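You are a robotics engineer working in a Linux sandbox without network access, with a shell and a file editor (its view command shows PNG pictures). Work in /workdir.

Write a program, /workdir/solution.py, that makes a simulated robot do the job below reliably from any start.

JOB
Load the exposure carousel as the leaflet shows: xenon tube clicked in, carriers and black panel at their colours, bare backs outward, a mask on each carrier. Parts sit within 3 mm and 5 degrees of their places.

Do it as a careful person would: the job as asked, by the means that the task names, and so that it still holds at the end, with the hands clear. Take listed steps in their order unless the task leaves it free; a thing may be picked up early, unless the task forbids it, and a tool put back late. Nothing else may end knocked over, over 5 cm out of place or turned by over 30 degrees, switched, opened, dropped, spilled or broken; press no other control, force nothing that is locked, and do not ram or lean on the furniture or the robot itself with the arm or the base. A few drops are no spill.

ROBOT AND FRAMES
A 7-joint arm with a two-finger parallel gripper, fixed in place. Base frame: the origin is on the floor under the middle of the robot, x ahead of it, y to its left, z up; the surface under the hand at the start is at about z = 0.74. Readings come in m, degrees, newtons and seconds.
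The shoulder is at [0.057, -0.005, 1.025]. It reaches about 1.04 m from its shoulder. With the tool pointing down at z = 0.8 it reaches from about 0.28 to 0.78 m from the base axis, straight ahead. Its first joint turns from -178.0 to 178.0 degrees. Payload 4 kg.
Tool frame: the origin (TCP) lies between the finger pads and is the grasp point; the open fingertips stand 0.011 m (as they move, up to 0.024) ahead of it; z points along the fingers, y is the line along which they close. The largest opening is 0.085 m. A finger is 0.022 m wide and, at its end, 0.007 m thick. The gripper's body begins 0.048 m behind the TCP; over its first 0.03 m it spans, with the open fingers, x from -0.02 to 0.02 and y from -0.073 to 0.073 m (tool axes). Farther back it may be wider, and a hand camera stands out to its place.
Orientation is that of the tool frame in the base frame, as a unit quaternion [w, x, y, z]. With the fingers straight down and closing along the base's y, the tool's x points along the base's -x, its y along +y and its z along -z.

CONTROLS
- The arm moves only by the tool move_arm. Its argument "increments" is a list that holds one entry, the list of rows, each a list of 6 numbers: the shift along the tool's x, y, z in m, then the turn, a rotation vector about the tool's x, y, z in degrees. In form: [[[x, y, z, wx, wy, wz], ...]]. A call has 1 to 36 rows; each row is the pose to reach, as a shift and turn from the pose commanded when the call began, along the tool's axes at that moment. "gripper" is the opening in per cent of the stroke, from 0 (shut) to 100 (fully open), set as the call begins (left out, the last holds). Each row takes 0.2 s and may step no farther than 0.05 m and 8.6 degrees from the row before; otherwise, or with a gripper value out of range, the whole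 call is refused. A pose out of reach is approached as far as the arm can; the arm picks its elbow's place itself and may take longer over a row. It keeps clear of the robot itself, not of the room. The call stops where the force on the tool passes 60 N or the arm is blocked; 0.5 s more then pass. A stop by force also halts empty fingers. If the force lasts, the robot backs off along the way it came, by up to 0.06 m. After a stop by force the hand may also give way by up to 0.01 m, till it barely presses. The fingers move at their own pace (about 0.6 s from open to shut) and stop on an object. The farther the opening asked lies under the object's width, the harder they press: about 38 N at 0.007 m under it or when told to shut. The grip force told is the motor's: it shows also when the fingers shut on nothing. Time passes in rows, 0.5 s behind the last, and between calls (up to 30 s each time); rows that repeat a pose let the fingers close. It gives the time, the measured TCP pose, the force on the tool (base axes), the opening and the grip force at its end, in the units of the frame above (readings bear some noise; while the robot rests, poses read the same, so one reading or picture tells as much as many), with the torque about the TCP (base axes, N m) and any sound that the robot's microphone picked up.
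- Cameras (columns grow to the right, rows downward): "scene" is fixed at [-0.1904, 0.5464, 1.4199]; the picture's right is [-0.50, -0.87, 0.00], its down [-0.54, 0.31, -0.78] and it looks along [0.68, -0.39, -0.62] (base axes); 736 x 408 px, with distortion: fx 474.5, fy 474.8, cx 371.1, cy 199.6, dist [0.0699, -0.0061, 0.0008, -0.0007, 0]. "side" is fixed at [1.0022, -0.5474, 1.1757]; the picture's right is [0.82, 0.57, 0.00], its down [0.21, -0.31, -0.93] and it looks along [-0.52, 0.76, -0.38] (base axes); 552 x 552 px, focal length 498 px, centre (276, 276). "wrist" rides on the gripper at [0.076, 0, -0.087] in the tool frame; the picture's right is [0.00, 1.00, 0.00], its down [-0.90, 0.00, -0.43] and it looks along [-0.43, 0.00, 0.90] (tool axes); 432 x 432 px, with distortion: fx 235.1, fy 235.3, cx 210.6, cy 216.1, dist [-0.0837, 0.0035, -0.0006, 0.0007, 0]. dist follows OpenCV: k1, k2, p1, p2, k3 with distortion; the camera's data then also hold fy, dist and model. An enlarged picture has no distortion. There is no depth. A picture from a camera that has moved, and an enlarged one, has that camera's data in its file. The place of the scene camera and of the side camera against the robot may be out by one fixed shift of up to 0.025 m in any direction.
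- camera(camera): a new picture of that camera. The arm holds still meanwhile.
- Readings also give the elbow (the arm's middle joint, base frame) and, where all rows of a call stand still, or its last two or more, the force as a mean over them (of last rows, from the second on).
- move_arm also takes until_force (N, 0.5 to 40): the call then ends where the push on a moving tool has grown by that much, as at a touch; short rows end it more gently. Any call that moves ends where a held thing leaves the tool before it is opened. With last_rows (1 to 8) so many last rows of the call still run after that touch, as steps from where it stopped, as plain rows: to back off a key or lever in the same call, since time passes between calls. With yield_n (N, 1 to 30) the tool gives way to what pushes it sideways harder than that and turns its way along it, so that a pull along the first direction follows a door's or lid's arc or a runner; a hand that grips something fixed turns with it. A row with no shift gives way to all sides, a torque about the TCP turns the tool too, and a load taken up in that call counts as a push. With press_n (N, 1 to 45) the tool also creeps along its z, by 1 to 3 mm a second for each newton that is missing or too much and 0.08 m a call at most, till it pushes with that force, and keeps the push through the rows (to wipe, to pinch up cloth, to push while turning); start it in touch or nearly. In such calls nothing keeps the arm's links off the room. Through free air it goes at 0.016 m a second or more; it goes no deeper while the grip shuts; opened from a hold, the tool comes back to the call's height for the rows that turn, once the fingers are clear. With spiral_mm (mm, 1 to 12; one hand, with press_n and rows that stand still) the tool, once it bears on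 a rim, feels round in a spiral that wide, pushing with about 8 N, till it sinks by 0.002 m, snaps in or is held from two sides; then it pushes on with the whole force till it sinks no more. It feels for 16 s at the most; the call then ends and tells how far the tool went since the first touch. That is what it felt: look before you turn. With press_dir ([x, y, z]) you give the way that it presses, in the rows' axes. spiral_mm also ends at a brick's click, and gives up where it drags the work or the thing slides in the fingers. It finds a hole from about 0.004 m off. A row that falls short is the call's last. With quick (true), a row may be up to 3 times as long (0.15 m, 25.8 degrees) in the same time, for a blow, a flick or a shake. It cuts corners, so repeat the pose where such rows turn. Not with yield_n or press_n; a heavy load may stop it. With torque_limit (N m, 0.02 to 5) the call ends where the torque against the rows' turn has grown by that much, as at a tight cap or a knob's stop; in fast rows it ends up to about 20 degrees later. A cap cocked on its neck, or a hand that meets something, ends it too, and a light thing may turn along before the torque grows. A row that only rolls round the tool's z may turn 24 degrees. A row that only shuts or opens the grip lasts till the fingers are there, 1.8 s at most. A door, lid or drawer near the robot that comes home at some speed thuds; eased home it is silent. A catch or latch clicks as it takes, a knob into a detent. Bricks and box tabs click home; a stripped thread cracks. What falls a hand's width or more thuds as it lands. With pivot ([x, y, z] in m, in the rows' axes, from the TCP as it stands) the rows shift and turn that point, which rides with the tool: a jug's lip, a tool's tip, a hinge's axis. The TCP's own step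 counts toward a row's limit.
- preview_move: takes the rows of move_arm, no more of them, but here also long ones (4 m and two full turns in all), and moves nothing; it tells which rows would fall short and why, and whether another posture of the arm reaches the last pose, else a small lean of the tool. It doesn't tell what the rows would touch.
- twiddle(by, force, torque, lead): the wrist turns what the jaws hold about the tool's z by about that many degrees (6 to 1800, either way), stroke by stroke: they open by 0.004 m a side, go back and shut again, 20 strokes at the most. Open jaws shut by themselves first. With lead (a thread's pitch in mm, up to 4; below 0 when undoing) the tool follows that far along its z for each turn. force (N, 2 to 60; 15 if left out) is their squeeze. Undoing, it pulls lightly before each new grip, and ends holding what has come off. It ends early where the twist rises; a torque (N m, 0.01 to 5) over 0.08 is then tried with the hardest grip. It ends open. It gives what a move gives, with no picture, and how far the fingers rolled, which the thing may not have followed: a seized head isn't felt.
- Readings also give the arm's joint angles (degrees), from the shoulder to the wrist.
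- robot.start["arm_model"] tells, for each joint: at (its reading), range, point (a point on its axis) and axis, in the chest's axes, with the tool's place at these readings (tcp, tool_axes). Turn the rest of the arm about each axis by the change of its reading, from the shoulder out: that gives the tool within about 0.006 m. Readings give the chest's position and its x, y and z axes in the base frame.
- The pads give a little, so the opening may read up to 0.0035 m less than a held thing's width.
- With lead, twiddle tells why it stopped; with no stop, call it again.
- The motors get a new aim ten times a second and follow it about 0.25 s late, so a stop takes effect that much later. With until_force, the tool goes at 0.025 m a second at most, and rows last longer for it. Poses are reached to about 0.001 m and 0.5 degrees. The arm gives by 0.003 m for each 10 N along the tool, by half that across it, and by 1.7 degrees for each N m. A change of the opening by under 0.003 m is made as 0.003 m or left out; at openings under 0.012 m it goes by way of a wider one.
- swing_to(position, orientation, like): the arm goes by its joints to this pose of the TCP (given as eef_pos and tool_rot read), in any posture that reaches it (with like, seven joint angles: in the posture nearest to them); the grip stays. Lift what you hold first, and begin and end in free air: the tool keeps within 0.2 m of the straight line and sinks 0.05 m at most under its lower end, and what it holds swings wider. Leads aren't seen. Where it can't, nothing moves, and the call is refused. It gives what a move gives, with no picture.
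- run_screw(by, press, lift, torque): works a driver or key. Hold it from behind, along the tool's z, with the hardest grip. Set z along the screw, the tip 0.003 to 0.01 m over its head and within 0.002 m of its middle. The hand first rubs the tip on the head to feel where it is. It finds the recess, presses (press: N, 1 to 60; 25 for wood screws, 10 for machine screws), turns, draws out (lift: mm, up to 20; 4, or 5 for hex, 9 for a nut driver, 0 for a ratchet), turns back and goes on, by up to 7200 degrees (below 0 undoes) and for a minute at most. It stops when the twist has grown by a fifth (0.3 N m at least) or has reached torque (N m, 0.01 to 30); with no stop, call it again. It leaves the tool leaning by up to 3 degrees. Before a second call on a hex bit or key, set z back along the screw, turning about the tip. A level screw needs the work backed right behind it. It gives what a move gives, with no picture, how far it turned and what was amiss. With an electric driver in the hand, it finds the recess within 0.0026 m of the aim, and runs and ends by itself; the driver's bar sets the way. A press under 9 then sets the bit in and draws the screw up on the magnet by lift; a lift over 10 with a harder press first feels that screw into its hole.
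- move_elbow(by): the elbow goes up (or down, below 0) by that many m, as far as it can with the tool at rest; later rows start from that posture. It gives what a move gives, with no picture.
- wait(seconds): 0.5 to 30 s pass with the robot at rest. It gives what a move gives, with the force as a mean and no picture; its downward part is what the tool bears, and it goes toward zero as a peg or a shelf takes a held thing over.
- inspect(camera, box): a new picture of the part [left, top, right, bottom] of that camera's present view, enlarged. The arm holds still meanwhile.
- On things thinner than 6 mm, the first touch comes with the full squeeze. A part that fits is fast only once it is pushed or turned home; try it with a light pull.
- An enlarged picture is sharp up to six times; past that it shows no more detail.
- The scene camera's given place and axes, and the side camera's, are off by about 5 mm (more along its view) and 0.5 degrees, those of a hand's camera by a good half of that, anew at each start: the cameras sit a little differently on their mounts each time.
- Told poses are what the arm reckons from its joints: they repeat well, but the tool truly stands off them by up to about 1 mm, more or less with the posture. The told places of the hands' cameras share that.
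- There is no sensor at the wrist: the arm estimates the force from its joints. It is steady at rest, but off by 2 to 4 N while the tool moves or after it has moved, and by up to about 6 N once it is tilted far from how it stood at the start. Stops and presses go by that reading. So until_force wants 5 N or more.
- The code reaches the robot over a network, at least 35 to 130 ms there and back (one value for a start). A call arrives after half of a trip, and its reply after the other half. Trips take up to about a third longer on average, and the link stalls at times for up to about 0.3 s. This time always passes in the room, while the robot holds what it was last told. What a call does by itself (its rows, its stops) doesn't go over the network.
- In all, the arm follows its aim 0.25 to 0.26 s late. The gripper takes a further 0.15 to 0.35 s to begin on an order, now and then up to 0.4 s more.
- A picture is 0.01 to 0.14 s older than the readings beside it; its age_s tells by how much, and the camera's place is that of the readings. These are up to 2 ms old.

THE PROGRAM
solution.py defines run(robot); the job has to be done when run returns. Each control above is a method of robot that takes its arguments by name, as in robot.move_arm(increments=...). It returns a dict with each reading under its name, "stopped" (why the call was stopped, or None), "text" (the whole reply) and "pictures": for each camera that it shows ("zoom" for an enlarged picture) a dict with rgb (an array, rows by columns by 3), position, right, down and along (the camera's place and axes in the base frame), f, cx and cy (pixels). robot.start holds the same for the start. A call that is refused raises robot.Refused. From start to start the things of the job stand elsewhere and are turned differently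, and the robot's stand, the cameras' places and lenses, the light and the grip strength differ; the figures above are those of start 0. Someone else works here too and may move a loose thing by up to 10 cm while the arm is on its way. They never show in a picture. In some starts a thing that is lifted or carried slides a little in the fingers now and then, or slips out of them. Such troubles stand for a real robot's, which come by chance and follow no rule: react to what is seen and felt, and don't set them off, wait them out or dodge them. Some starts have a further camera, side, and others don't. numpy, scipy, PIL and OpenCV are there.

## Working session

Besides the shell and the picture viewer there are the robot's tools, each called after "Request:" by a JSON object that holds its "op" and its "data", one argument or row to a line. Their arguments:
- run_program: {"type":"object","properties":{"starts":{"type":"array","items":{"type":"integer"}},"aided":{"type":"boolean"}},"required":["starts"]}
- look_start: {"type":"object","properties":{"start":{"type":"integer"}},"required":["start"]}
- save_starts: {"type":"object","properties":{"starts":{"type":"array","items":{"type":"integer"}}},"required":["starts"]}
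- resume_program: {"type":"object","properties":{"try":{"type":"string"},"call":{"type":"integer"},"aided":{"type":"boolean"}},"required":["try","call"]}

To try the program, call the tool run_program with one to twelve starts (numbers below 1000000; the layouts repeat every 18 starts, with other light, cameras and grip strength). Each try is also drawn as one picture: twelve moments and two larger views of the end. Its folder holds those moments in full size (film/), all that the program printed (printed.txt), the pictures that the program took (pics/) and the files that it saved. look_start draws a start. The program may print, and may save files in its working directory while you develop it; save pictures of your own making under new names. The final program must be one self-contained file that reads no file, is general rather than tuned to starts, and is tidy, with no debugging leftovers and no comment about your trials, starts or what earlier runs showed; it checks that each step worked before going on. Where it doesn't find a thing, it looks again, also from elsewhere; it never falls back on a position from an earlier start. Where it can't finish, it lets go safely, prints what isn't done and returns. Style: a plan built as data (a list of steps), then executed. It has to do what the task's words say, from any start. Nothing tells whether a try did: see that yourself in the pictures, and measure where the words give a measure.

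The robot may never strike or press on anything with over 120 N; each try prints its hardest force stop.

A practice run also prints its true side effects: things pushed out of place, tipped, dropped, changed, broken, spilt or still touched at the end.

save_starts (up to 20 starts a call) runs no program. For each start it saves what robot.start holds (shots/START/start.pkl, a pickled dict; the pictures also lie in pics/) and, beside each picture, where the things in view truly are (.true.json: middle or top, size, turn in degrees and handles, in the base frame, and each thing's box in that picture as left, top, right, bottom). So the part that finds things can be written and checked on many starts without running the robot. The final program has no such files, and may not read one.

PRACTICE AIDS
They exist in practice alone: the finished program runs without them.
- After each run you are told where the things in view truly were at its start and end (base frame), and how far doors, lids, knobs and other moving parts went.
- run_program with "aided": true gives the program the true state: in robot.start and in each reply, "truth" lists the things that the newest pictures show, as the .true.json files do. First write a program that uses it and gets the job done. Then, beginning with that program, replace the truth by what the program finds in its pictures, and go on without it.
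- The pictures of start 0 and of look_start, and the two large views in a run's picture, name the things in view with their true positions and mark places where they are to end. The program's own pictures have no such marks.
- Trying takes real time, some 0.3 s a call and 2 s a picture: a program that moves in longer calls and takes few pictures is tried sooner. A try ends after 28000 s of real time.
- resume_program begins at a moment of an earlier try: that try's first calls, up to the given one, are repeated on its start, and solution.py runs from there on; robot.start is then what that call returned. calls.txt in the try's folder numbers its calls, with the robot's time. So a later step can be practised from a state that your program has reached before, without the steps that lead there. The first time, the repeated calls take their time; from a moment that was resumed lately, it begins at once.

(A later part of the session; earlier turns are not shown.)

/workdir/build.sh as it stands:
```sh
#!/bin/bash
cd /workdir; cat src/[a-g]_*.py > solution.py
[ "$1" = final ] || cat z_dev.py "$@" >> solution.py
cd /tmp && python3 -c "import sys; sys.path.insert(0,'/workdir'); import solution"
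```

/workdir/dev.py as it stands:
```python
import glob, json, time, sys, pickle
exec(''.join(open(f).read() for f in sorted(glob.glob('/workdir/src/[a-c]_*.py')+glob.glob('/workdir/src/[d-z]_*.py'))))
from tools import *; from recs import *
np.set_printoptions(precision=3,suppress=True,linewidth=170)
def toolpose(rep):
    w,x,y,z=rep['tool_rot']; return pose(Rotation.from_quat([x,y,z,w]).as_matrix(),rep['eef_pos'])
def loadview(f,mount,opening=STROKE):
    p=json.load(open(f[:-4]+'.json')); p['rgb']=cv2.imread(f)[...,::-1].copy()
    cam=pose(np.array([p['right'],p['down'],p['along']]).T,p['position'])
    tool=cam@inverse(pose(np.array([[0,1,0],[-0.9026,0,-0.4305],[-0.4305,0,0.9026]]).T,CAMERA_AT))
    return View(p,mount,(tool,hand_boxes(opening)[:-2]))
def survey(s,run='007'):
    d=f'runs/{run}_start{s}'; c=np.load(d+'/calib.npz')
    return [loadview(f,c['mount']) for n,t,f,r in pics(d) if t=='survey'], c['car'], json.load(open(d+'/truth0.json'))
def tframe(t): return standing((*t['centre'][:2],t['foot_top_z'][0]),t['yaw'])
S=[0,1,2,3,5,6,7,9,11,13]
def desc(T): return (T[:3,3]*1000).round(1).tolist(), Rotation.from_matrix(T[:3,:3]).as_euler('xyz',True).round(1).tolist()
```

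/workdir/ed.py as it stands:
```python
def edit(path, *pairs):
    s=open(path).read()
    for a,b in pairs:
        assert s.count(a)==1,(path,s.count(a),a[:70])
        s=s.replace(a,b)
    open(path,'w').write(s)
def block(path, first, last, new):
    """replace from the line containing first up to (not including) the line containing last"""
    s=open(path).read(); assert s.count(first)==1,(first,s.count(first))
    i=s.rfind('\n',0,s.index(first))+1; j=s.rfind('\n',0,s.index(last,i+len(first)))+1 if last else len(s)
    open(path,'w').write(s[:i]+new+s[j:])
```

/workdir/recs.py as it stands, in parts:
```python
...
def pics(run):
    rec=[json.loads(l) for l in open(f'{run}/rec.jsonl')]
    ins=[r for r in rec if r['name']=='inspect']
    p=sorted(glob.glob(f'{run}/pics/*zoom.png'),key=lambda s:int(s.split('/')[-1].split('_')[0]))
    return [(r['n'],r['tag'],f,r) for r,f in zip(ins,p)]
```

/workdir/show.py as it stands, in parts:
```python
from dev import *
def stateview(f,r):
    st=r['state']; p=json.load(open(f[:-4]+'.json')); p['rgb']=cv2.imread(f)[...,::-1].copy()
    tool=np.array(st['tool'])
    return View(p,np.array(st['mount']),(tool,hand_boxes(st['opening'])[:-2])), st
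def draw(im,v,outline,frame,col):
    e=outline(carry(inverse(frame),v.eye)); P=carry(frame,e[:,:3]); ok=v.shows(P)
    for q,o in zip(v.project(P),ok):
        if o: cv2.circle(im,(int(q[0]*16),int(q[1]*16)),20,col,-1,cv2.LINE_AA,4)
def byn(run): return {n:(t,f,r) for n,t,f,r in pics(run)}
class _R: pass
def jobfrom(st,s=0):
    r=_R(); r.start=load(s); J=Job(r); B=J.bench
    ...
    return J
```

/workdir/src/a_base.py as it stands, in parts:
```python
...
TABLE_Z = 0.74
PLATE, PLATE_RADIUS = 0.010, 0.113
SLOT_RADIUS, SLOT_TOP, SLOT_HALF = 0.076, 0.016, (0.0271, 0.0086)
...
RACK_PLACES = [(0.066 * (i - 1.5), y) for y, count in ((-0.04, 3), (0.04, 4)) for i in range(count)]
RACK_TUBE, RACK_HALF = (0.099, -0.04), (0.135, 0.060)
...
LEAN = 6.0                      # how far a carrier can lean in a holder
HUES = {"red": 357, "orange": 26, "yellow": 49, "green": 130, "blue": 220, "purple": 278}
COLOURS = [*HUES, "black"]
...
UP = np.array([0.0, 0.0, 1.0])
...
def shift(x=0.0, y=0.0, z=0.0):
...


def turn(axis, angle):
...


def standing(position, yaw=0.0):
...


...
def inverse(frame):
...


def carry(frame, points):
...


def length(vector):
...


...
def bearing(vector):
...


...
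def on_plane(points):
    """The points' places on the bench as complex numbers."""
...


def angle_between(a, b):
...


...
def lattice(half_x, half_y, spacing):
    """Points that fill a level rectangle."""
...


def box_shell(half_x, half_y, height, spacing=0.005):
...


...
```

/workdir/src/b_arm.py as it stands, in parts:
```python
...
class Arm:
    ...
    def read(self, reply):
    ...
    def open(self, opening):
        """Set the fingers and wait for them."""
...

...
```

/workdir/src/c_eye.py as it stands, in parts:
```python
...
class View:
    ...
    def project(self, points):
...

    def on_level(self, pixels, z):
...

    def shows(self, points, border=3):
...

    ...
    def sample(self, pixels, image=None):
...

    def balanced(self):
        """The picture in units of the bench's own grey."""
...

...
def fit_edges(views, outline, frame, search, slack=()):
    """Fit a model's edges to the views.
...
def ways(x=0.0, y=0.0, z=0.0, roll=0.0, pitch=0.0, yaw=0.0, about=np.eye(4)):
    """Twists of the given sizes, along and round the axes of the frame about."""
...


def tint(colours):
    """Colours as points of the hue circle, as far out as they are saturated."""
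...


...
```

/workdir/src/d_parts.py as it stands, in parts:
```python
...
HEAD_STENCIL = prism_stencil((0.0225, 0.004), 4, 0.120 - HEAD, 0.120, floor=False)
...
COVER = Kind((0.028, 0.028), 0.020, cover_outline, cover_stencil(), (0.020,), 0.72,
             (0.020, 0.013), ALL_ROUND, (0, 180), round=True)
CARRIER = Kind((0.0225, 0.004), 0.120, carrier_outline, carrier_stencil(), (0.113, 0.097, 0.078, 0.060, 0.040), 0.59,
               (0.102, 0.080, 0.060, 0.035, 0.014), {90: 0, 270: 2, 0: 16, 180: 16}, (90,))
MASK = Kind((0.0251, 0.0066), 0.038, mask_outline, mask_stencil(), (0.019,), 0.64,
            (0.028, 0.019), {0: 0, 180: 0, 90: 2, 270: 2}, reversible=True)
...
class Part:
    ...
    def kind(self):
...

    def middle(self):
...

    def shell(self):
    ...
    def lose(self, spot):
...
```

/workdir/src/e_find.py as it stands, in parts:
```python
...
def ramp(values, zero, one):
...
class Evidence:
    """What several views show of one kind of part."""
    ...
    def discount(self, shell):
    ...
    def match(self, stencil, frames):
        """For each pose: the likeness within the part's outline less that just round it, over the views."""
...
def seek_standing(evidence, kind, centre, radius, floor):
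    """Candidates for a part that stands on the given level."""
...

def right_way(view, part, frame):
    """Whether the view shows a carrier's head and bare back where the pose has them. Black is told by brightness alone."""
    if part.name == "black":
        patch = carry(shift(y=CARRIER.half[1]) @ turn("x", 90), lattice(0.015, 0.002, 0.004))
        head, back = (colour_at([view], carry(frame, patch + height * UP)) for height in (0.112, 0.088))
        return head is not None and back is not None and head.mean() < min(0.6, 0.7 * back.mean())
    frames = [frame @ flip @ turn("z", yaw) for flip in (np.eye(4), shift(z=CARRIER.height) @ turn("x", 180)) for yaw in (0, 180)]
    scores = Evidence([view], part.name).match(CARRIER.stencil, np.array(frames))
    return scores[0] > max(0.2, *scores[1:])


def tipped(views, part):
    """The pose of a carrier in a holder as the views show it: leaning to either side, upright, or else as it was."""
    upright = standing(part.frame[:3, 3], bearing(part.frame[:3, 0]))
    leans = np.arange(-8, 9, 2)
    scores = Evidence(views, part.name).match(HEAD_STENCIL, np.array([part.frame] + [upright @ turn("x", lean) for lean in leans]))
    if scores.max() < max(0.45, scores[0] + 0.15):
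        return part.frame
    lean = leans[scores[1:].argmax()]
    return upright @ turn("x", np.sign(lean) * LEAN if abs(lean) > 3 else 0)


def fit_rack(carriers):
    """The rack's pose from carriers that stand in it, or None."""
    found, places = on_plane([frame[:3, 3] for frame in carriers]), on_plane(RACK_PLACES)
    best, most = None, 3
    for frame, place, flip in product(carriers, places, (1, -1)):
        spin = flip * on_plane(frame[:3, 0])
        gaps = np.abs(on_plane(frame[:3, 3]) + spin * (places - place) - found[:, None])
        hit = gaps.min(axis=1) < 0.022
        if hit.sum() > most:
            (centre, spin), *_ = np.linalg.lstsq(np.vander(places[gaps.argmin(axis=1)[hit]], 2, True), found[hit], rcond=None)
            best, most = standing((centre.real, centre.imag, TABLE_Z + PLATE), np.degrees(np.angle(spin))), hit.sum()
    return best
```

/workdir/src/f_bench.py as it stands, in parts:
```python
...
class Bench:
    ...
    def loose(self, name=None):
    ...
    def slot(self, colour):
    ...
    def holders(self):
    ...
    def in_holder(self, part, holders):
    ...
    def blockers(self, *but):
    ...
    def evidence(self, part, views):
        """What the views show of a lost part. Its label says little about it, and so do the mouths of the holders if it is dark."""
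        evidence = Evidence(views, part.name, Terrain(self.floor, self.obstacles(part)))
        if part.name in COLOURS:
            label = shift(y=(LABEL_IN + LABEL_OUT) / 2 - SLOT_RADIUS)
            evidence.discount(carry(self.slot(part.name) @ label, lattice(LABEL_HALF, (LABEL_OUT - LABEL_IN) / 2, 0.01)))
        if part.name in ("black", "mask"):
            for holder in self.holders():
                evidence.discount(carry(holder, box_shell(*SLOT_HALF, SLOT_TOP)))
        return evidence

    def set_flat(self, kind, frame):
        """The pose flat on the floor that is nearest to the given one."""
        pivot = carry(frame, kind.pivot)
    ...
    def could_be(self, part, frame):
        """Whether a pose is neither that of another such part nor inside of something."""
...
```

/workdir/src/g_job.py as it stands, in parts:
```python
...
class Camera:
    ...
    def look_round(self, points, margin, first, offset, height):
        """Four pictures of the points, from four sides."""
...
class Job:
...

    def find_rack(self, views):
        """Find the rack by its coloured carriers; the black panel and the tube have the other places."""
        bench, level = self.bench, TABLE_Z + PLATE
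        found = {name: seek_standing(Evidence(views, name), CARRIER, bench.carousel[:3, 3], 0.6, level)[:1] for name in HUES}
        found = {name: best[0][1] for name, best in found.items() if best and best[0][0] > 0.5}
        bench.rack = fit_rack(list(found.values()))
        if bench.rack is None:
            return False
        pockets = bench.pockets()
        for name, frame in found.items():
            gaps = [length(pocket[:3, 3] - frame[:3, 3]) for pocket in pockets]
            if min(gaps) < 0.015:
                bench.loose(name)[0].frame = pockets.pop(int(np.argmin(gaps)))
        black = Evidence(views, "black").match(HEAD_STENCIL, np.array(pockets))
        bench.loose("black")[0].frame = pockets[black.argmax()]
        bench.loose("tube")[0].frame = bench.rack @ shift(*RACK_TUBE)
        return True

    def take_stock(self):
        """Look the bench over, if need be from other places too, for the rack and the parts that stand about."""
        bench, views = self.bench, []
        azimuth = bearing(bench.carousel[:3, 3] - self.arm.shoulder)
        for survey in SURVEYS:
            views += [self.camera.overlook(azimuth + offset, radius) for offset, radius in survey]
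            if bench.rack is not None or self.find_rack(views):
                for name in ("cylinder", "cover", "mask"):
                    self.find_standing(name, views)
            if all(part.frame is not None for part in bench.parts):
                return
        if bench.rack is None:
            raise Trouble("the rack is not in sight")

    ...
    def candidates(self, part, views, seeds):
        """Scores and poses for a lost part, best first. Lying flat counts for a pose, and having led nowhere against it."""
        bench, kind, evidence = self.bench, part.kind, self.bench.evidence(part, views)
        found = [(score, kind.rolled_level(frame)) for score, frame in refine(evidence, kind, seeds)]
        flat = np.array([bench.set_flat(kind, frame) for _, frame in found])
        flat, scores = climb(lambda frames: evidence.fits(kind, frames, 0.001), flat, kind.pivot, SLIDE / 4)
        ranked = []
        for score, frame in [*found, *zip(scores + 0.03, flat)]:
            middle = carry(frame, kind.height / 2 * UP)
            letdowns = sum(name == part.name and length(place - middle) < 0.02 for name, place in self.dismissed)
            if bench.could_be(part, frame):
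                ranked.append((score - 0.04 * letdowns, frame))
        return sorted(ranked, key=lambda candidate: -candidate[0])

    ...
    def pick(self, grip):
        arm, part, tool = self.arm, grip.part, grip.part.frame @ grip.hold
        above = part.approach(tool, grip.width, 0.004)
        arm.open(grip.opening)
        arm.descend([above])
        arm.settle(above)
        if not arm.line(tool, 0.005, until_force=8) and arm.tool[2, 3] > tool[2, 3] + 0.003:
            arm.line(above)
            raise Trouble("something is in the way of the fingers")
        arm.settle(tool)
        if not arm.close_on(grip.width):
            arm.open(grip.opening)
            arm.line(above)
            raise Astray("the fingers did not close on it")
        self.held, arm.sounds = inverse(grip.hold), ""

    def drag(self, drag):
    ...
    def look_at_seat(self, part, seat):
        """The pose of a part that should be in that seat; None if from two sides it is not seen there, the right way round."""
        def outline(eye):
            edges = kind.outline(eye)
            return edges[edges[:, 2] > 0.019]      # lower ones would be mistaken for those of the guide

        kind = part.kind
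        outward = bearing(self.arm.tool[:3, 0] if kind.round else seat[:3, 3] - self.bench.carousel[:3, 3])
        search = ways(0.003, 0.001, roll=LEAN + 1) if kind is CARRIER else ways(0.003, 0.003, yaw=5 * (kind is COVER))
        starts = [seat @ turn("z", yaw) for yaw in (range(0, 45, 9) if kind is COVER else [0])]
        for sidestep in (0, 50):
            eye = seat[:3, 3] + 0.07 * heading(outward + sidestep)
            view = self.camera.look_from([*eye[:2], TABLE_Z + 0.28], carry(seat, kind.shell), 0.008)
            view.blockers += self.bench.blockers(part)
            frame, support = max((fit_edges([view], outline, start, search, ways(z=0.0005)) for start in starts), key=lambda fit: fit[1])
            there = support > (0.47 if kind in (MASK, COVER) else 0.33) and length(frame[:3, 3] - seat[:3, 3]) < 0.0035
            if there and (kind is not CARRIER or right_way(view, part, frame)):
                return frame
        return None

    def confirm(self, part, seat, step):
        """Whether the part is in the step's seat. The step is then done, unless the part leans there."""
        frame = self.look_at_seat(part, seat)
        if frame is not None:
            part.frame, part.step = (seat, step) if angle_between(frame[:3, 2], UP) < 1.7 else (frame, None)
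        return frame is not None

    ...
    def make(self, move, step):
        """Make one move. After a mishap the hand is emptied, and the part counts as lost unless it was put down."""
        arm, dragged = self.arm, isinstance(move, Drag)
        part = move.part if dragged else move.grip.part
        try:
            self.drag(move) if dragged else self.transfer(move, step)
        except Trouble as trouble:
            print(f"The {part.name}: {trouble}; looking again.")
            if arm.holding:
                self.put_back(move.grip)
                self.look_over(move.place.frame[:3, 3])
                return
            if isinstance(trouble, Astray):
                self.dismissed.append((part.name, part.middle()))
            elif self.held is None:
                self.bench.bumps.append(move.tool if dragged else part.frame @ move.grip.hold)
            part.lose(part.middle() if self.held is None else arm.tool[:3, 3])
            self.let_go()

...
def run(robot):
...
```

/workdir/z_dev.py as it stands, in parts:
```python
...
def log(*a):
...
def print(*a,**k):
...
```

```bash
cd /workdir; python3 - <<'E'
from ed import edit
s=open('src/e_find.py').read()
a=s.index('def right_way'); b=s.index('def tipped'); c=s.index('def fit_rack')
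s=s[:a]+'''def way_round(view, part, frame):
    """A carrier's pose, turned round if the view shows fabric where it has the bare back; None if the head is not its own.

    The bare back mirrors the label, so the fabric is told by the least coloured part of the face; black goes by brightness.
    """
    def colours(low, high):
        points = carry(frame @ shift(y=CARRIER.half[1], z=(low + high) / 2) @ turn("x", 90), lattice(0.016, (high - low) / 2, 0.004))
        return view.sample(view.project(points[view.shows(points)]), view.balanced())

    head, face = colours(0.110, 0.114), colours(0.060, 0.098)
    if min(len(head), len(face)) < 6:
        return None
    if part.name == "black":
        own = np.median(head) < 0.6 and np.median(np.abs(tint(head))) < 0.15
        fabric = np.median(face) < 1.2 * np.median(head)
    else:
        head, face = ((tint(sample) * np.exp(-1j * np.radians(HUES[part.name]))) for sample in (head, face))
        own = np.median(head.real) > 0.15 and abs(np.median(np.angle(head, True))) < 20
        fabric = np.percentile(face.real, 15) > 0.3 * np.median(head.real)
    return frame @ turn("z", 180 * fabric) if own else None


'''+s[b:c]+'''def spot_rack(views, centre):
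    """The rack's pose from the coloured carriers that stand in it, or None, and how many of them bear it out.

    Their places alone may leave it open which way round the rack is; the side that shows their fabric then decides.
    """
    carriers = []
    for evidence in [Evidence(views, name) for name in HUES]:
        for score, frame in seek_standing(evidence, CARRIER, centre, 0.6, TABLE_Z + PLATE)[:1]:
            frames = np.array([frame, frame @ turn("z", 180)])
            carriers += [frames[evidence.match(CARRIER.stencil, frames).argmax()]] * int(score > 0.4)
    carriers, places = np.reshape(carriers, (-1, 4, 4)), on_plane(RACK_PLACES)
    feet, widths = on_plane(carriers[:, :3, 3]), on_plane(carriers[:, :3, 0])
    rack, count, most = None, 0, 3.5
    for (foot, width), place, flip in product(zip(feet, widths), places, (1, -1)):
        gaps = np.abs(foot + flip * width * (places - place) - feet[:, None])
        hit = gaps.min(axis=1) < 0.022
        merit = hit @ (1 + 0.08 * (flip * widths / width).real)
        if merit > most:
            (middle, spin), *_ = np.linalg.lstsq(np.vander(places[gaps.argmin(axis=1)[hit]], 2, True), feet[hit], rcond=None)
            rack, count, most = standing((middle.real, middle.imag, TABLE_Z + PLATE), np.angle(spin, True)), hit.sum(), merit
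    return rack, count
'''
open('src/e_find.py','w').write(s)
s=open('src/g_job.py').read()
a=s.index('    def find_rack'); b=s.index('    def take_stock')
s=s[:a]+'''    def find_rack(self, views):
        """Find the rack and what stands where in it, with a closer look if the views miss a carrier."""
        bench = self.bench
        bench.rack, count = spot_rack(views, bench.carousel[:3, 3])
        if 0 < count < len(HUES):
            views += self.camera.look_round(carry(bench.rack, box_shell(*RACK_HALF, CARRIER.height)), 0.03, 45, 0.06, 0.44)
            bench.rack, count = spot_rack(views, bench.carousel[:3, 3])
        if bench.rack is None:
            return False
        pockets = np.array(bench.pockets())
        scores = [Evidence(views, name).match(HEAD_STENCIL, pockets) for name in COLOURS]
        for name, pocket in zip(COLOURS, pockets[linear_sum_assignment(scores, maximize=True)[1]]):
            bench.loose(name)[0].frame = pocket
        bench.loose("tube")[0].frame = bench.rack @ shift(*RACK_TUBE)
        return True

'''+s[b:]
open('src/g_job.py','w').write(s)
edit('src/g_job.py',
('''"""The pose of a part that should be in that seat; None if from two sides it is not seen there, the right way round."""''',
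 '''"""The pose of a part that should be in that seat; None if from two sides it is not seen there."""'''),
('''            there = support > (0.47 if kind in (MASK, COVER) else 0.33) and length(frame[:3, 3] - seat[:3, 3]) < 0.0035
            if there and (kind is not CARRIER or right_way(view, part, frame)):
                return frame
        return None
''','''            if support > (0.47 if kind in (MASK, COVER) else 0.33) and length(frame[:3, 3] - seat[:3, 3]) < 0.0035:
                seen.append(way_round(view, part, frame) if kind is CARRIER else frame)
                if seen[-1] is not None and seen[-1][:3, 1] @ frame[:3, 1] > 0:
                    return frame
        return next((frame for frame in seen if frame is not None), None)
'''),
('''        for sidestep in (0, 50):
            eye = seat''','''        seen = []
        for sidestep in (0, 50):
            eye = seat'''),
('''The step is then done, unless the part leans there."""''','''The step is then done, unless the part leans or faces the wrong way."""'''),
('''            part.frame, part.step = (seat, step) if angle_between(frame[:3, 2], UP) < 1.7 else (frame, None)''',
 '''            right = angle_between(frame[:3, 2], UP) < 1.7 and frame[:3, 1] @ seat[:3, 1] > 0
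            part.frame, part.step = (seat, step) if right else (frame, None)'''))
E
cat t47.py | head -40; cat t52.py | head -30
```

```text
from show import *
from collections import defaultdict
D=defaultdict(list)
_f=fit_edges; S=[]

def fe(*a,**k):
    r=_f(*a,**k); S.append(r[1]); return r
Job.look_at_seat.__globals__["fit_edges"]=fe
def test(J,v0,name,seat):
    B=J.bench; kind=KINDS[name]; S.clear()
    P=[p for p in B.parts if p.frame is not None and p.name==name and length(p.frame[:3,3]-seat[:3,3])<0.01] or [p for p in B.parts if p.name==name]
    J.camera.look_from=lambda *a:v0()
    r=J.look_at_seat(P[0],seat)
    return round(max(S),2),r is not None
for run in sorted(glob.glob('runs/01[345]_*')):
    for n,t,f,r in pics(run):
        if not t.endswith('sits_right'): continue
        a=t.split('/')[0].split('>'); tag=(run[5:8]+'_'+run[14:],n)
        if a[0] not in KINDS: continue
        J=jobfrom(r['state']); B=J.bench; v0=lambda:stateview(f,r)[0]; cov=B.carousel@shift(z=CYLINDER.height-COVER_PLUG)
        if a[0]=='tube': D['tube+'].append(test(J,v0,'tube',B.carousel)+tag); D['cyl-'].append(test(J,v0,'cylinder',B.carousel)+tag)
        if a[0]=='cylinder': D['cyl+'].append(test(J,v0,'cylinder',B.carousel)+tag); D['cov-'].append(test(J,v0,'cover',cov)+tag)
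        if a[0]=='cover': D['cov+'].append(test(J,v0,'cover',cov)+tag)
        if a[0] in COLOURS: D['car+'].append(test(J,v0,a[0],B.slot(a[0]))+tag)
        if a[0] in HUES: D['mask-'].append(test(J,v0,'mask',B.slot(a[0])@shift(z=SLOT_TOP))+tag)
        if a[0]=='mask': D['mask+'].append(test(J,v0,'mask',B.slot(a[1])@shift(z=SLOT_TOP))+tag); D['carm+'].append(test(J,v0,a[1],B.slot(a[1]))+tag)
for k,v in D.items(): print(k,len(v),sum(x[1] for x in v),sorted(v,reverse=k[-1]=='-')[:3],[x for x in v if x[1]!=(k[-1]=='+')][:6])
from show import *
from multiprocessing import Pool
def one(v,B,c):
    seat=B.slot(c); p=[p for p in B.parts if p.name==c][0]
    v.blockers=[v.hand]+B.blockers(p); o=lambda e:(lambda x:x[x[:,2]>0.019])(CARRIER.outline(e))
    g,s=fit_edges([v],o,seat,ways(0.003, 0.001, roll=LEAN + 1),ways(z=0.0005))
    if c=='black':
        patch = carry(shift(y=CARRIER.half[1]) @ turn("x", 90), lattice(0.015, 0.002, 0.004))
        h,b=(colour_at([v], carry(g, patch + height * UP)) for height in (0.112, 0.088))
        x=(9,9) if h is None or b is None else (h.mean(),h.mean()/b.mean())
    else:
        frames = [g @ flip @ turn("z", yaw) for flip in (np.eye(4), shift(z=CARRIER.height) @ turn("x", 180)) for yaw in (0, 180)]
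        sc=Evidence([v], c).match(CARRIER.stencil, np.array(frames)); x=(sc[0],sc[0]-sc[1:].max())
    return round(float(s),2),round(float(x[0]),2),round(float(x[1]),2)
def work(run):
    R=[]
    for n,t,f,r in pics(run):
        if not t.endswith('confirm'): continue
        J=jobfrom(r['state']); B=J.bench; v=stateview(f,r)[0]; a=t.split('>')[0]
        if a in COLOURS: R.append((a,'/t/' in t,*one(v,B,a),run[14:],n))
        elif t.startswith('review'):
            h=v.on_level(np.array(v.rgb.shape[:2])/2,TABLE_Z+0.09); c=min(COLOURS,key=lambda c:length(B.slot(c)[:2,3]-h[:2]))
            if v.shows(carry(B.slot(c),CARRIER.shell)).all() and length(B.carousel[:2,3]-h[:2])>0.04: R.append((c,2,*one(v,B,c),run[14:],n))
    return R
if __name__=='__main__':
    with Pool(2) as p: R=sum(p.map(work,sorted(glob.glob('runs/016_*'))),[])
    for black in (0,1):
        for k in (1,2):
            X=[r for r in R if (r[0]=='black')==black and r[1]==k]
            print('black' if black else 'hue',k,len(X),*[np.percentile([x[i] for x in X],[0,5,50,95,100]).round(2) for i in (2,3,4)])
```

```bash
cd /workdir; cat > t56.py <<'E'
from show import *
from multiprocessing import Pool
def feats(view,name,frame):
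    def colours(low, high):
        points = carry(frame @ shift(y=CARRIER.half[1], z=(low + high) / 2) @ turn("x", 90), lattice(0.016, (high - low) / 2, 0.004))
        return view.sample(view.project(points[view.shows(points)]), view.balanced())
    head, face = colours(0.110, 0.114), colours(0.060, 0.098)
    if min(len(head), len(face)) < 6: return None
    if name=='black': return np.median(head),np.median(np.abs(tint(head))),np.median(face)/np.median(head)
    head, face = ((tint(sample) * np.exp(-1j * np.radians(HUES[name]))) for sample in (head, face))
    return np.median(head.real),np.median(np.angle(head,True)),np.percentile(face.real,15)/np.median(head.real)
def one(v,B,c):
    seat=B.slot(c); p=[p for p in B.parts if p.name==c][0]
    v.blockers=[v.hand]+B.blockers(p); o=lambda e:(lambda x:x[x[:,2]>0.019])(CARRIER.outline(e))
    g,s=fit_edges([v],o,seat,ways(0.003, 0.001, roll=LEAN + 1),ways(z=0.0005))
    return s,feats(v,c,g)
def work(run):
    R=[]
    for n,t,f,r in pics(run):
        st=r['state']
        if t.endswith('look_over') and not run.endswith(('129','123')):
            J=jobfrom(st); B=J.bench; v=stateview(f,r)[0]
            for p in B.parts:
                if p.kind is CARRIER and B.in_holder(p,B.holders()):
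                    e=carry(inverse(p.frame),v.eye)
                    if -e[1]/length(e-[0,0,.08])>.25:
                        v.blockers=[v.hand]+B.blockers(p); x=feats(v,p.name,p.frame@turn('z',180))
                        if x: R.append((p.name,'front',1,x,run[5:],n))
        if not t.endswith('confirm'): continue
        J=jobfrom(st); B=J.bench; v=stateview(f,r)[0]; a=t.split('>')[0]
        if a in COLOURS: R.append((a,'put' if '/t/' in t else 'empty',*one(v,B,a),run[5:],n))
        elif t.startswith('review'):
            h=v.on_level(np.array(v.rgb.shape[:2])/2,TABLE_Z+0.09); c=min(COLOURS,key=lambda c:length(B.slot(c)[:2,3]-h[:2]))
            if v.shows(carry(B.slot(c),CARRIER.shell)).all() and length(B.carousel[:2,3]-h[:2])>0.04: R.append((c,'review',*one(v,B,c),run[5:],n))
    return R
if __name__=='__main__':
    with Pool(2) as p: R=sum(p.map(work,sorted(glob.glob('runs/01[567]_*'))),[])
    pickle.dump(R,open('wr.pkl','wb'))
    for c in COLOURS:
        for k in ('put','review','front'):
            X=[r for r in R if r[0]==c and r[1]==k and r[3] and r[2]>.33 and not r[4].endswith('129')]
            if X: print(c,k,len(X),*[np.percentile([x[3][i] for x in X],[0,5,50,95,100]).round(2) for i in range(3)])
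    for r in R:
        if r[1]=='empty' and r[2]>.25 or r[4].endswith('129') and r[1]=='put' or (r[3] is None and r[2]>.33): print(r[0],r[1],round(r[2],2),r[3] and np.round(r[3],2),r[4:])
E
time python3 t56.py
```

```text
red put 23 [0.48 0.53 0.57 0.6  0.61] [1.02 1.29 2.09 3.14 3.33] [0.01 0.02 0.08 0.13 0.22]
red review 25 [0.54 0.55 0.59 0.61 0.61] [1.41 1.65 2.56 3.39 3.54] [0.03 0.05 0.08 0.1  0.11]
red front 40 [0.49 0.56 0.6  0.64 0.66] [0.05 0.3  2.07 2.82 3.53] [0.46 0.53 0.64 0.74 0.84]
orange put 24 [0.57 0.59 0.62 0.64 0.64] [-0.75 -0.62  2.72  4.43  4.66] [-0.1  -0.08 -0.02  0.08  0.1 ]
orange review 25 [0.58 0.6  0.61 0.63 0.63] [-5.19 -3.67 -1.38  0.6   0.9 ] [0.06 0.07 0.11 0.16 0.17]
orange front 42 [0.56 0.58 0.64 0.65 0.65] [-4.91 -4.23 -0.44  0.84  1.15] [0.54 0.6  0.69 0.76 0.84]
yellow put 26 [0.54 0.55 0.59 0.63 0.64] [-1.08 -0.79  0.39  1.79  1.89] [-0.    0.    0.07  0.11  0.15]
yellow review 23 [0.55 0.56 0.59 0.61 0.62] [-2.45 -2.38 -1.21  0.95  2.21] [0.04 0.04 0.06 0.08 0.09]
yellow front 38 [0.23 0.55 0.61 0.64 0.64] [-3.72 -3.24 -1.64 -0.51 -0.31] [0.48 0.61 0.77 0.82 1.46]
green put 23 [0.36 0.36 0.39 0.42 0.42] [-2.49 -2.14  1.46  3.71  4.03] [-0.01 -0.01  0.02  0.05  0.05]
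green review 22 [0.35 0.36 0.38 0.42 0.42] [-2.73 -1.82  1.1   3.6   4.13] [-0.06 -0.06 -0.02  0.01  0.02]
green front 41 [0.31 0.33 0.38 0.42 0.42] [-8.18 -6.38 -3.72  2.7   5.14] [0.28 0.33 0.47 0.54 0.72]
blue put 23 [0.45 0.46 0.5  0.51 0.52] [-0.51  0.02  1.32  3.52  4.46] [-0.04 -0.03 -0.01  0.02  0.03]
blue review 19 [0.38 0.39 0.49 0.52 0.53] [-0.06  0.62  2.4   4.58  4.94] [-0.03 -0.02  0.01  0.03  0.05]
blue front 45 [0.21 0.42 0.5  0.54 0.57] [1.26 3.11 5.13 6.8  6.84] [0.13 0.13 0.55 0.68 0.98]
purple put 23 [0.3  0.31 0.33 0.36 0.37] [-3.38 -2.56  0.31  2.8   3.01] [-0.02 -0.02  0.04  0.09  0.1 ]
purple review 22 [0.3  0.3  0.32 0.34 0.34] [-3.46 -1.34  2.4   4.92  5.04] [-0.03  0.04  0.07  0.11  0.11]
purple front 43 [0.29 0.3  0.36 0.38 0.39] [-17.12 -11.01  -5.46  -2.03  -1.68] [0.27 0.4  0.54 0.68 0.69]
black put 23 [0.26 0.27 0.33 0.36 0.36] [0.01 0.01 0.02 0.05 0.06] [2.68 2.71 2.9  3.35 3.37]
black review 22 [0.23 0.27 0.31 0.34 0.34] [0.01 0.01 0.03 0.05 0.06] [2.67 2.7  2.95 3.33 3.34]
black front 29 [0.07 0.09 0.16 0.22 0.23] [0.01 0.02 0.04 0.09 0.1 ] [0.37 0.37 0.48 0.77 0.85]
black empty 0.26 [0.93 0.04 1.3 ] ('016_start118', 361)
red empty 0.27 [ 0.07 25.51  0.13] ('016_start123', 574)
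red empty 0.36 [  0.02 -40.35   0.75] ('016_start123', 576)
orange empty 0.26 [ 0.01 25.86 -1.88] ('016_start123', 668)
orange empty 0.28 [  0.02 -30.23  -0.82] ('016_start123', 670)
red empty 0.26 [ 0.06 36.44 -0.19] ('016_start123', 809)
red empty 0.33 [  0.   -63.61  -0.15] ('016_start123', 811)
green put 0.68 [0.36 0.24 0.03] ('017_start129', 296)
blue put 0.62 [0.47 3.9  0.41] ('017_start129', 333)
yellow put 0.63 [ 0.55 -1.15  0.55] ('017_start129', 364)
yellow put 0.56 [ 0.44 -1.93  0.52] ('017_start129', 366)
yellow empty 0.62 [ 0.55 -1.02  0.54] ('017_start129', 368)
yellow empty 0.57 [ 0.44 -1.78  0.52] ('017_start129', 370)
yellow put 0.75 [ 0.59 -0.42  0.1 ] ('017_start129', 422)
purple put 0.64 [0.34 4.26 0.46] ('017_start129', 453)
red put 0.68 [0.59 2.94 0.53] ('017_start129', 485)
red put 0.59 [0.48 2.77 0.5 ] ('017_start129', 487)
red empty 0.67 [0.6  2.74 0.53] ('017_start129', 489)
red empty 0.61 [0.47 2.73 0.5 ] ('017_start129', 491)
red put 0.71 [0.57 2.38 0.08] ('017_start129', 541)
orange put 0.69 [ 0.61 -0.92  0.61] ('017_start129', 578)
orange put 0.57 [ 0.55 -2.83  0.55] ('017_start129', 580)
orange empty 0.67 [ 0.64 -0.4   0.57] ('017_start129', 582)
orange empty 0.54 [ 0.55 -3.01  0.55] ('017_start129', 584)
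orange put 0.77 [0.61 2.31 0.06] ('017_start129', 633)
black put 0.68 [0.25 0.02 0.41] ('017_start129', 670)
black put 0.54 [0.39 0.01 0.43] ('017_start129', 672)
black empty 0.68 [0.25 0.02 0.41] ('017_start129', 674)
black empty 0.52 [0.39 0.01 0.41] ('017_start129', 676)
black empty 0.69 [0.27 0.02 0.55] ('017_start129', 836)
black empty 0.54 [0.39 0.01 0.4 ] ('017_start129', 838)
black empty 0.67 [0.29 0.02 0.54] ('017_start129', 878)
black empty 0.52 [0.41 0.03 0.36] ('017_start129', 880)
black empty 0.66 [0.27 0.02 0.51] ('017_start129', 908)
black empty 0.54 [0.39 0.01 0.4 ] ('017_start129', 910)
black empty 0.69 [0.28 0.02 0.53] ('017_start129', 952)
black empty 0.57 [0.39 0.01 0.43] ('017_start129', 954)
black empty 0.68 [0.27 0.02 0.52] ('017_start129', 996)
black empty 0.5 [0.38 0.01 0.4 ] ('017_start129', 998)
black empty 0.67 [0.25 0.02 0.5 ] ('017_start129', 1023)
black empty 0.54 [0.38 0.01 0.41] ('017_start129', 1025)
black empty 0.68 [0.3  0.02 0.51] ('017_start129', 1084)
black empty 0.52 [0.4  0.02 0.35] ('017_start129', 1086)
black empty 0.66 [0.29 0.02 0.55] ('017_start129', 1120)
black empty 0.52 [0.41 0.03 0.36] ('017_start129', 1122)
black empty 0.65 [0.27 0.02 0.53] ('017_start129', 1146)
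black empty 0.53 [0.42 0.02 0.38] ('017_start129', 1148)
black empty 0.69 [0.27 0.02 0.54] ('017_start129', 1207)
black empty 0.56 [0.38 0.01 0.42] ('017_start129', 1209)
real	0m35.469s
user	1m8.630s
sys	0m1.087s
```

```bash
cd /workdir; python3 - <<'E'
from ed import edit
edit('src/e_find.py',("np.median(face) < 1.2 * np.median(head)","np.median(face) < 1.5 * np.median(head)"),
 ("np.percentile(face.real, 15) > 0.3 * np.median","np.percentile(face.real, 15) > 0.26 * np.median"))
edit('src/f_bench.py',
('''        """What the views show of a lost part. Its label says little about it, and so do the mouths of the holders if it is dark."""''',
 '''        """What the views show of a lost part, with less weight on its label and on known things that are as dark as it is."""'''),
('''                evidence.discount(carry(holder, box_shell(*SLOT_HALF, SLOT_TOP)))
''','''                evidence.discount(carry(holder, box_shell(*SLOT_HALF, SLOT_TOP)))
        for mask in self.parts if part.name == "black" else []:
            if mask.kind is MASK and mask.frame is not None:
                evidence.discount(mask.shell())
'''))
edit('src/g_job.py',
('''        """Scores and poses for a lost part, best first. Lying flat counts for a pose, and having led nowhere against it."""''',
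 '''        """Scores and poses for a lost part, best first.

        It speaks for a pose that it lies flat or stands in a holder, and against it that it is far off or has led nowhere.
        """'''),
('''            if bench.could_be(part, frame):
                ranked.append((score - 0.04 * letdowns, frame))
''','''            far = 0.0 if part.last is None or kind.round else ramp(length(middle - part.last), 0.15, 0.45)
            held = kind is CARRIER and bench.in_holder(replace(part, frame=frame), bench.holders())
            if bench.could_be(part, frame):
                ranked.append((score + 0.05 * held - 0.04 * letdowns - 0.06 * far, frame))
'''),
('''        self.held, arm.sounds = inverse(grip.hold), ""
''','''        self.held, part.last, arm.sounds = inverse(grip.hold), None, ""
'''),
('''            if isinstance(trouble, Astray):
                self.dismissed.append((part.name, part.middle()))
            elif self.held is None:
                self.bench.bumps.append(move.tool if dragged else part.frame @ move.grip.hold)
            part.lose(part.middle() if self.held is None else arm.tool[:3, 3])
''','''            spot = part.middle() if self.held is None else arm.tool[:3, 3]
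            if isinstance(trouble, Astray):
                self.dismissed.append((part.name, spot))
                spot = spot if part.last is None else part.last
            elif self.held is None:
                self.bench.bumps.append(move.tool if dragged else part.frame @ move.grip.hold)
            part.lose(spot)
'''))
E
cat t50.py; cat > t57.py <<'E'
# rack finding on all recorded surveys, also with views left out
from show import *
from multiprocessing import Pool
def work(run):
    P=[p for p in pics(run) if p[1]=='take_stock']; views=[stateview(*p[2:])[0] for p in P[:8]]
    st=[p[3]['state'] for p in pics(run) if p[1].endswith('examine')][0]; car=np.array(st['car']); R=np.array(st['rack'])
    if run.endswith('129'): R=R@turn('z',180)
    out=[]
    for sub in (views,views[1:],views[:1]+views[2:]):
        rack,c=spot_rack(sub,car[:3,3])
        if rack is None: out.append(None); continue
        d=inverse(R)@rack; pk=np.array([rack@shift(*p) for p in RACK_PLACES])
        a=linear_sum_assignment([Evidence(sub,n).match(HEAD_STENCIL,pk) for n in COLOURS],maximize=True)[1]
        out.append((int(c),round(1000*length(d[:3,3])),round(bearing(d[:3,0])),''.join(map(str,a))))
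    return run[5:],out
if __name__=='__main__':
    with Pool(2) as p:
        for r in p.map(work,sorted(glob.glob('runs/01[567]_*'))): print(r)
E
time python3 t57.py
```

```text
from t21 import *
from multiprocessing import Pool
def cases(kinds):
    for run in sorted(glob.glob('runs/01[2-9]_*')):
        L=pics(run)
        for i,(n,t,f,r) in enumerate(L):
            name=t.split('>')[0]
            if 'search' in t and (i==0 or 'search' not in L[i-1][1]) and name in kinds and len(L)>i+5:
                if run.endswith('014_start5') and n>80 or run.endswith('013_start5') and n>900: continue
                yield run,name,L[i:i+5],L[i:i+8]
def work(c):
    run,name,P,Q=c; st=P[4][3]['state'] if 'search' in P[4][1] else P[3][3]['state']
    J=jobfrom(st); B=J.bench; k=KINDS[name]
    if not B.lost(name): return None
    part=B.lost(name)[0]; t0=time.process_time()
    known=[q.middle() for q in B.parts if q.name==name and q.frame is not None]
    T=[x for n,t,f,r in Q for x in (r['truth'] or []) if x['name'].startswith(KEY.get(name,name)) and all(length(np.array(x['centre'])-q)>0.012 for q in known)]
    V=[stateview(f,r)[0] for n,t,f,r in P[:4]]; spot=np.mean([v.eye for v in V],axis=0); spot[2]=TABLE_Z
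    step=Step(name,name if k is CARRIER else 'red' if k is MASK else None,mouth=SLOT_TOP)
    C=J.candidates(part,V,seek_fallen(B.evidence(part,V),k,spot,0.18)+(B.niches(part,step) if k is not MASK else []))
    if not C: return run[5:8]+'_'+run[14:],P[0][0],name,0,np.eye(4),-1,0
    s,f=C[0]; d=1000*length(carry(f,k.height/2*UP)-T[-1]['centre']) if T else -1
    return run[5:8]+'_'+run[14:],P[0][0],name,float(s),f,d,time.process_time()-t0
if __name__=='__main__':
    kinds=COLOURS if sys.argv[2]=='carrier' else sys.argv[2].split(',')
    with Pool(2) as p: R=[r for r in p.map(work,list(cases(kinds)),1) if r]
    pickle.dump(R,open(sys.argv[1],'wb'))
    print(len(R),'mean %.3f'%np.mean([r[3] for r in R]),'cpu %.1f'%np.mean([r[6] for r in R]),'far:',[(r[0],r[1],r[2][:3],round(r[3],2),round(r[5])) for r in R if r[5]>6])
    if len(sys.argv)>3:
        O={(r[0],r[1]):r for r in pickle.load(open(sys.argv[3],'rb'))}
        print('changed:',[(r[0],r[1],r[2][:3],round(o[3],2),round(r[3],2),round(o[5]),round(r[5])) for r in R for o in [O.get((r[0],r[1]))] if o and abs(o[3]-r[3])>0.04])
('015_start100', [(6, 0, 0, '5413260'), (5, 67, 0, '4306152'), (6, 0, 0, '5413260')])
('015_start101', [(6, 0, 0, '5413260'), (6, 0, 0, '5413260'), (6, 2, 1, '5413260')])
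('015_start102', [(6, 0, 0, '5413260'), (6, 0, 0, '5413260'), (6, 1, 0, '5413260')])
('015_start103', [(6, 0, 0, '5413260'), (5, 64, 0, '4306152'), (5, 65, -1, '4306152')])
('015_start104', [(6, 0, 0, '5413260'), (6, 1, 0, '5413260'), (6, 1, 0, '5413260')])
('015_start105', [(6, 0, 0, '5413260'), (6, 0, 0, '5413260'), (6, 1, 0, '5413260')])
('015_start106', [(6, 0, 0, '5413260'), (6, 1, 0, '5413260'), (6, 0, 0, '5413260')])
('015_start107', [(6, 0, 0, '5413260'), (6, 0, 0, '5413260'), (6, 1, 0, '5413260')])
('015_start108', [(6, 0, 0, '5413260'), (6, 0, 0, '5413260'), (6, 0, 0, '5413260')])
('015_start109', [(6, 0, 0, '5413260'), (6, 3, -1, '5413260'), (6, 0, 0, '5413260')])
('015_start110', [(6, 0, 0, '5413260'), (6, 0, 0, '5413260'), (6, 0, 0, '5413260')])
('015_start111', [(6, 0, 0, '5413260'), (6, 3, 0, '5413260'), (6, 2, 0, '5413260')])
('016_start112', [(6, 0, 0, '5413260'), (6, 3, 3, '5413260'), (6, 0, 0, '5413260')])
('016_start113', [(6, 0, 0, '5413260'), (6, 3, 0, '5413260'), (6, 1, 0, '5413260')])
('016_start114', [(6, 0, 0, '5413260'), (6, 1, 0, '5413260'), (6, 1, 0, '5413260')])
('016_start115', [(6, 0, 0, '5413260'), (6, 0, 0, '5413260'), (6, 0, 0, '5413260')])
('016_start116', [(6, 0, 0, '5413260'), (6, 0, 0, '5413260'), (6, 0, 0, '5413260')])
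('016_start117', [(6, 0, 0, '5413260'), (6, 1, 0, '5413260'), (6, 0, 0, '5413260')])
('016_start118', [(6, 0, 0, '5413260'), (6, 0, 0, '5413260'), (6, 0, 0, '5413260')])
('016_start119', [(6, 0, 0, '5413260'), (6, 0, 0, '5413260'), (6, 0, 0, '5413260')])
('016_start120', [(6, 0, 0, '5413260'), (6, 0, 0, '5413260'), (6, 1, 0, '5413260')])
('016_start121', [(6, 0, 0, '5413260'), (5, 64, 0, '4306152'), (5, 65, -3, '4306152')])
('016_start122', [(6, 0, 0, '5413260'), (6, 0, 0, '5413260'), (6, 0, 0, '5413260')])
('016_start123', [(6, 0, 0, '5413260'), (6, 0, 0, '5413260'), (6, 0, 0, '5413260')])
('017_start124', [(6, 0, 0, '5413260'), (6, 0, 0, '5413260'), (6, 1, 0, '5413260')])
('017_start125', [(6, 0, 0, '5413260'), (6, 2, 0, '5413260'), (6, 2, 2, '5413260')])
('017_start126', [(6, 0, 0, '5413260'), (6, 0, 0, '5413260'), (6, 0, 0, '5413260')])
('017_start127', [(6, 0, 0, '5413260'), (6, 3, 0, '5413260'), (6, 4, 2, '5413260')])
('017_start128', [(6, 0, 0, '5413260'), (6, 0, 0, '5413260'), (6, 1, 0, '5413260')])
('017_start129', [(6, 0, 0, '5413260'), (6, 4, -1, '5413260'), (6, 3, 0, '5413260')])
('017_start130', [(6, 0, 0, '5413260'), (6, 2, 2, '5413260'), (6, 1, -1, '5413260')])
('017_start131', [(6, 0, 0, '5413260'), (6, 0, 0, '5413260'), (6, 0, 0, '5413260')])
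('017_start132', [(6, 0, 0, '5413260'), (6, 0, 0, '5413260'), (6, 0, 0, '5413260')])
('017_start133', [(6, 0, 0, '5413260'), (6, 1, 0, '5413260'), (6, 0, 0, '5413260')])
('017_start134', [(6, 0, 0, '5413260'), (6, 1, 0, '5413260'), (6, 0, 0, '5413260')])
('017_start135', [(6, 0, 0, '5413260'), (6, 0, -1, '5413260'), (6, 0, 0, '5413260')])
real	6m59.472s
user	12m24.949s
sys	0m6.848s
```

```bash
cd /workdir; cat > x_rack.py <<'E'

_sr=spot_rack
def spot_rack(views,c):
    r=_sr(views[2:],c); log('spot_rack',len(views),desc(r[0]),r[1]); return r
CAP[0]=110
E
./build.sh x_rack.py
```

```text
(no output)
```

Request:
{"op": "run_program", "data": {
  "starts": [103,128,133]
}}

```text
start 103: the program ran to its end; ended at 164 s after 110 calls; force stops 0; side effects: filter glass is still touched; picture: runs/018_start103/film.png
truly, at the start (base frame, m): red specimen carrier middle [0.386, 0.663, 0.81], turned -37.0 degrees; cover mask middle [0.513, 0.164, 0.759], turned -123.0 degrees; yellow specimen carrier middle [0.285, 0.638, 0.81], turned -37.0 degrees; cover mask middle [0.672, 0.096, 0.759], turned -93.0 degrees; green specimen carrier middle [0.28, 0.742, 0.81], turned -37.0 degrees; cover mask middle [0.619, -0.002, 0.759], turned -34.0 degrees; blue specimen carrier middle [0.338, 0.599, 0.81], turned -37.0 degrees; cover mask middle [0.674, 0.351, 0.759], turned -59.0 degrees; purple specimen carrier middle [0.439, 0.624, 0.81], turned -37.0 degrees; cover mask middle [0.622, 0.324, 0.759], turned 76.0 degrees; orange specimen carrier middle [0.333, 0.702, 0.81], turned -37.0 degrees; cover mask middle [0.611, 0.183, 0.759], turned -21.0 degrees; black panel middle [0.232, 0.678, 0.81], turned -37.0 degrees; filter cylinder middle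 [0.318, 0.418, 0.802], turned 4.0 degrees; filter cover middle [0.494, 0.234, 0.75], turned -24.0 degrees; xenon tube middle [0.391, 0.56, 0.806], turned -37.0 degrees
truly, at the end (base frame, m): red specimen carrier middle [0.386, 0.663, 0.81], turned -37.0 degrees; cover mask middle [0.513, 0.164, 0.759], turned -123.0 degrees; yellow specimen carrier middle [0.285, 0.638, 0.81], turned -37.0 degrees; cover mask middle [0.672, 0.096, 0.759], turned -93.0 degrees; green specimen carrier middle [0.28, 0.742, 0.81], turned -37.0 degrees; cover mask middle [0.619, -0.002, 0.759], turned -34.0 degrees; blue specimen carrier middle [0.338, 0.599, 0.81], turned -37.0 degrees; cover mask middle [0.674, 0.351, 0.759], turned -59.0 degrees; purple specimen carrier middle [0.439, 0.624, 0.81], turned -37.0 degrees; cover mask middle [0.622, 0.324, 0.759], turned 76.0 degrees; orange specimen carrier middle [0.333, 0.702, 0.81], turned -37.0 degrees; cover mask middle [0.611, 0.183, 0.759], turned -21.0 degrees; black panel middle [0.232, 0.678, 0.81], turned -37.0 degrees; filter cylinder middle [0.477, 0.405, 0.825], turned -170.0 degrees; filter cover middle [0.494, 0.234, 0.75], turned -24.0 degrees; xenon tube middle [0.477, 0.407, 0.806], turned -139.0 degrees
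call cap

start 128: the program ran to its end; ended at 157 s after 110 calls; force stops 0; side effects: filter glass is still touched; picture: runs/018_start128/film.png
truly, at the start (base frame, m): red specimen carrier middle [0.351, 0.624, 0.81], turned -49.0 degrees; cover mask middle [0.498, 0.169, 0.759], turned -44.0 degrees; yellow specimen carrier middle [0.247, 0.622, 0.81], turned -49.0 degrees; cover mask middle [0.597, 0.117, 0.759], turned -141.0 degrees; green specimen carrier middle [0.265, 0.724, 0.81], turned -49.0 degrees; cover mask middle [0.661, 0.046, 0.759], turned -136.0 degrees; blue specimen carrier middle [0.29, 0.572, 0.81], turned -49.0 degrees; cover mask middle [0.369, 0.265, 0.759], turned 169.0 degrees; purple specimen carrier middle [0.394, 0.574, 0.81], turned -49.0 degrees; cover mask middle [0.431, 0.204, 0.759], turned -126.0 degrees; orange specimen carrier middle [0.308, 0.674, 0.81], turned -49.0 degrees; cover mask middle [0.761, 0.18, 0.759], turned -43.0 degrees; black panel middle [0.204, 0.672, 0.81], turned -49.0 degrees; filter cylinder middle [0.645, 0.28, 0.802], turned 1.0 degrees; filter cover middle [0.798, 0.262, 0.75], turned 108.0 degrees; xenon tube middle [0.333, 0.522, 0.806], turned -49.0 degrees
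truly, at the end (base frame, m): red specimen carrier middle [0.351, 0.624, 0.81], turned -49.0 degrees; cover mask middle [0.498, 0.169, 0.759], turned -44.0 degrees; yellow specimen carrier middle [0.247, 0.622, 0.81], turned -49.0 degrees; cover mask middle [0.597, 0.117, 0.759], turned -141.0 degrees; green specimen carrier middle [0.265, 0.724, 0.81], turned -49.0 degrees; cover mask middle [0.661, 0.046, 0.759], turned -136.0 degrees; blue specimen carrier middle [0.29, 0.572, 0.81], turned -49.0 degrees; cover mask middle [0.369, 0.265, 0.759], turned 169.0 degrees; purple specimen carrier middle [0.394, 0.574, 0.81], turned -49.0 degrees; cover mask middle [0.431, 0.204, 0.759], turned -126.0 degrees; orange specimen carrier middle [0.308, 0.674, 0.81], turned -49.0 degrees; cover mask middle [0.761, 0.18, 0.759], turned -43.0 degrees; black panel middle [0.204, 0.672, 0.81], turned -49.0 degrees; filter cylinder middle [0.645, 0.28, 0.803], turned 1.0 degrees; filter cover middle [0.798, 0.262, 0.75], turned 108.0 degrees; xenon tube middle [0.477, 0.407, 0.806], turned 169.0 degrees
call cap

start 133: the program ran to its end; ended at 158 s after 110 calls; force stops 0; side effects: filter glass is still touched; picture: runs/018_start133/film.png
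truly, at the start (base frame, m): red specimen carrier middle [0.227, 0.515, 0.81], turned -28.0 degrees; cover mask middle [0.459, 0.148, 0.759], turned -139.0 degrees; yellow specimen carrier middle [0.131, 0.475, 0.81], turned -28.0 degrees; cover mask middle [0.403, 0.181, 0.759], turned -56.0 degrees; green specimen carrier middle [0.11, 0.576, 0.81], turned -28.0 degrees; cover mask middle [0.545, 0.075, 0.759], turned 48.0 degrees; blue specimen carrier middle [0.189, 0.444, 0.81], turned -28.0 degrees; cover mask middle [0.481, 0.238, 0.759], turned 63.0 degrees; purple specimen carrier middle [0.285, 0.484, 0.81], turned -28.0 degrees; cover mask middle [0.551, 0.179, 0.759], turned -15.0 degrees; orange specimen carrier middle [0.168, 0.546, 0.81], turned -28.0 degrees; cover mask middle [0.645, 0.088, 0.759], turned -12.0 degrees; black panel middle [0.072, 0.506, 0.81], turned -28.0 degrees; filter cylinder middle [0.624, 0.211, 0.802], turned -165.0 degrees; filter cover middle [0.628, 0.33, 0.75], turned 34.0 degrees; xenon tube middle [0.248, 0.413, 0.806], turned -28.0 degrees
truly, at the end (base frame, m): red specimen carrier middle [0.227, 0.515, 0.81], turned -28.0 degrees; cover mask middle [0.459, 0.148, 0.759], turned -139.0 degrees; yellow specimen carrier middle [0.131, 0.475, 0.81], turned -28.0 degrees; cover mask middle [0.403, 0.181, 0.759], turned -56.0 degrees; green specimen carrier middle [0.11, 0.576, 0.81], turned -28.0 degrees; cover mask middle [0.545, 0.075, 0.759], turned 48.0 degrees; blue specimen carrier middle [0.189, 0.444, 0.81], turned -28.0 degrees; cover mask middle [0.481, 0.238, 0.759], turned 63.0 degrees; purple specimen carrier middle [0.285, 0.484, 0.81], turned -28.0 degrees; cover mask middle [0.551, 0.179, 0.759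], turned -15.0 degrees; orange specimen carrier middle [0.168, 0.546, 0.81], turned -28.0 degrees; cover mask middle [0.645, 0.088, 0.759], turned -12.0 degrees; black panel middle [0.072, 0.506, 0.81], turned -28.0 degrees; filter cylinder middle [0.442, 0.372, 0.825], turned 29.0 degrees; filter cover middle [0.628, 0.33, 0.75], turned 34.0 degrees; xenon tube middle [0.442, 0.371, 0.806], turned 169.0 degrees
call cap
```

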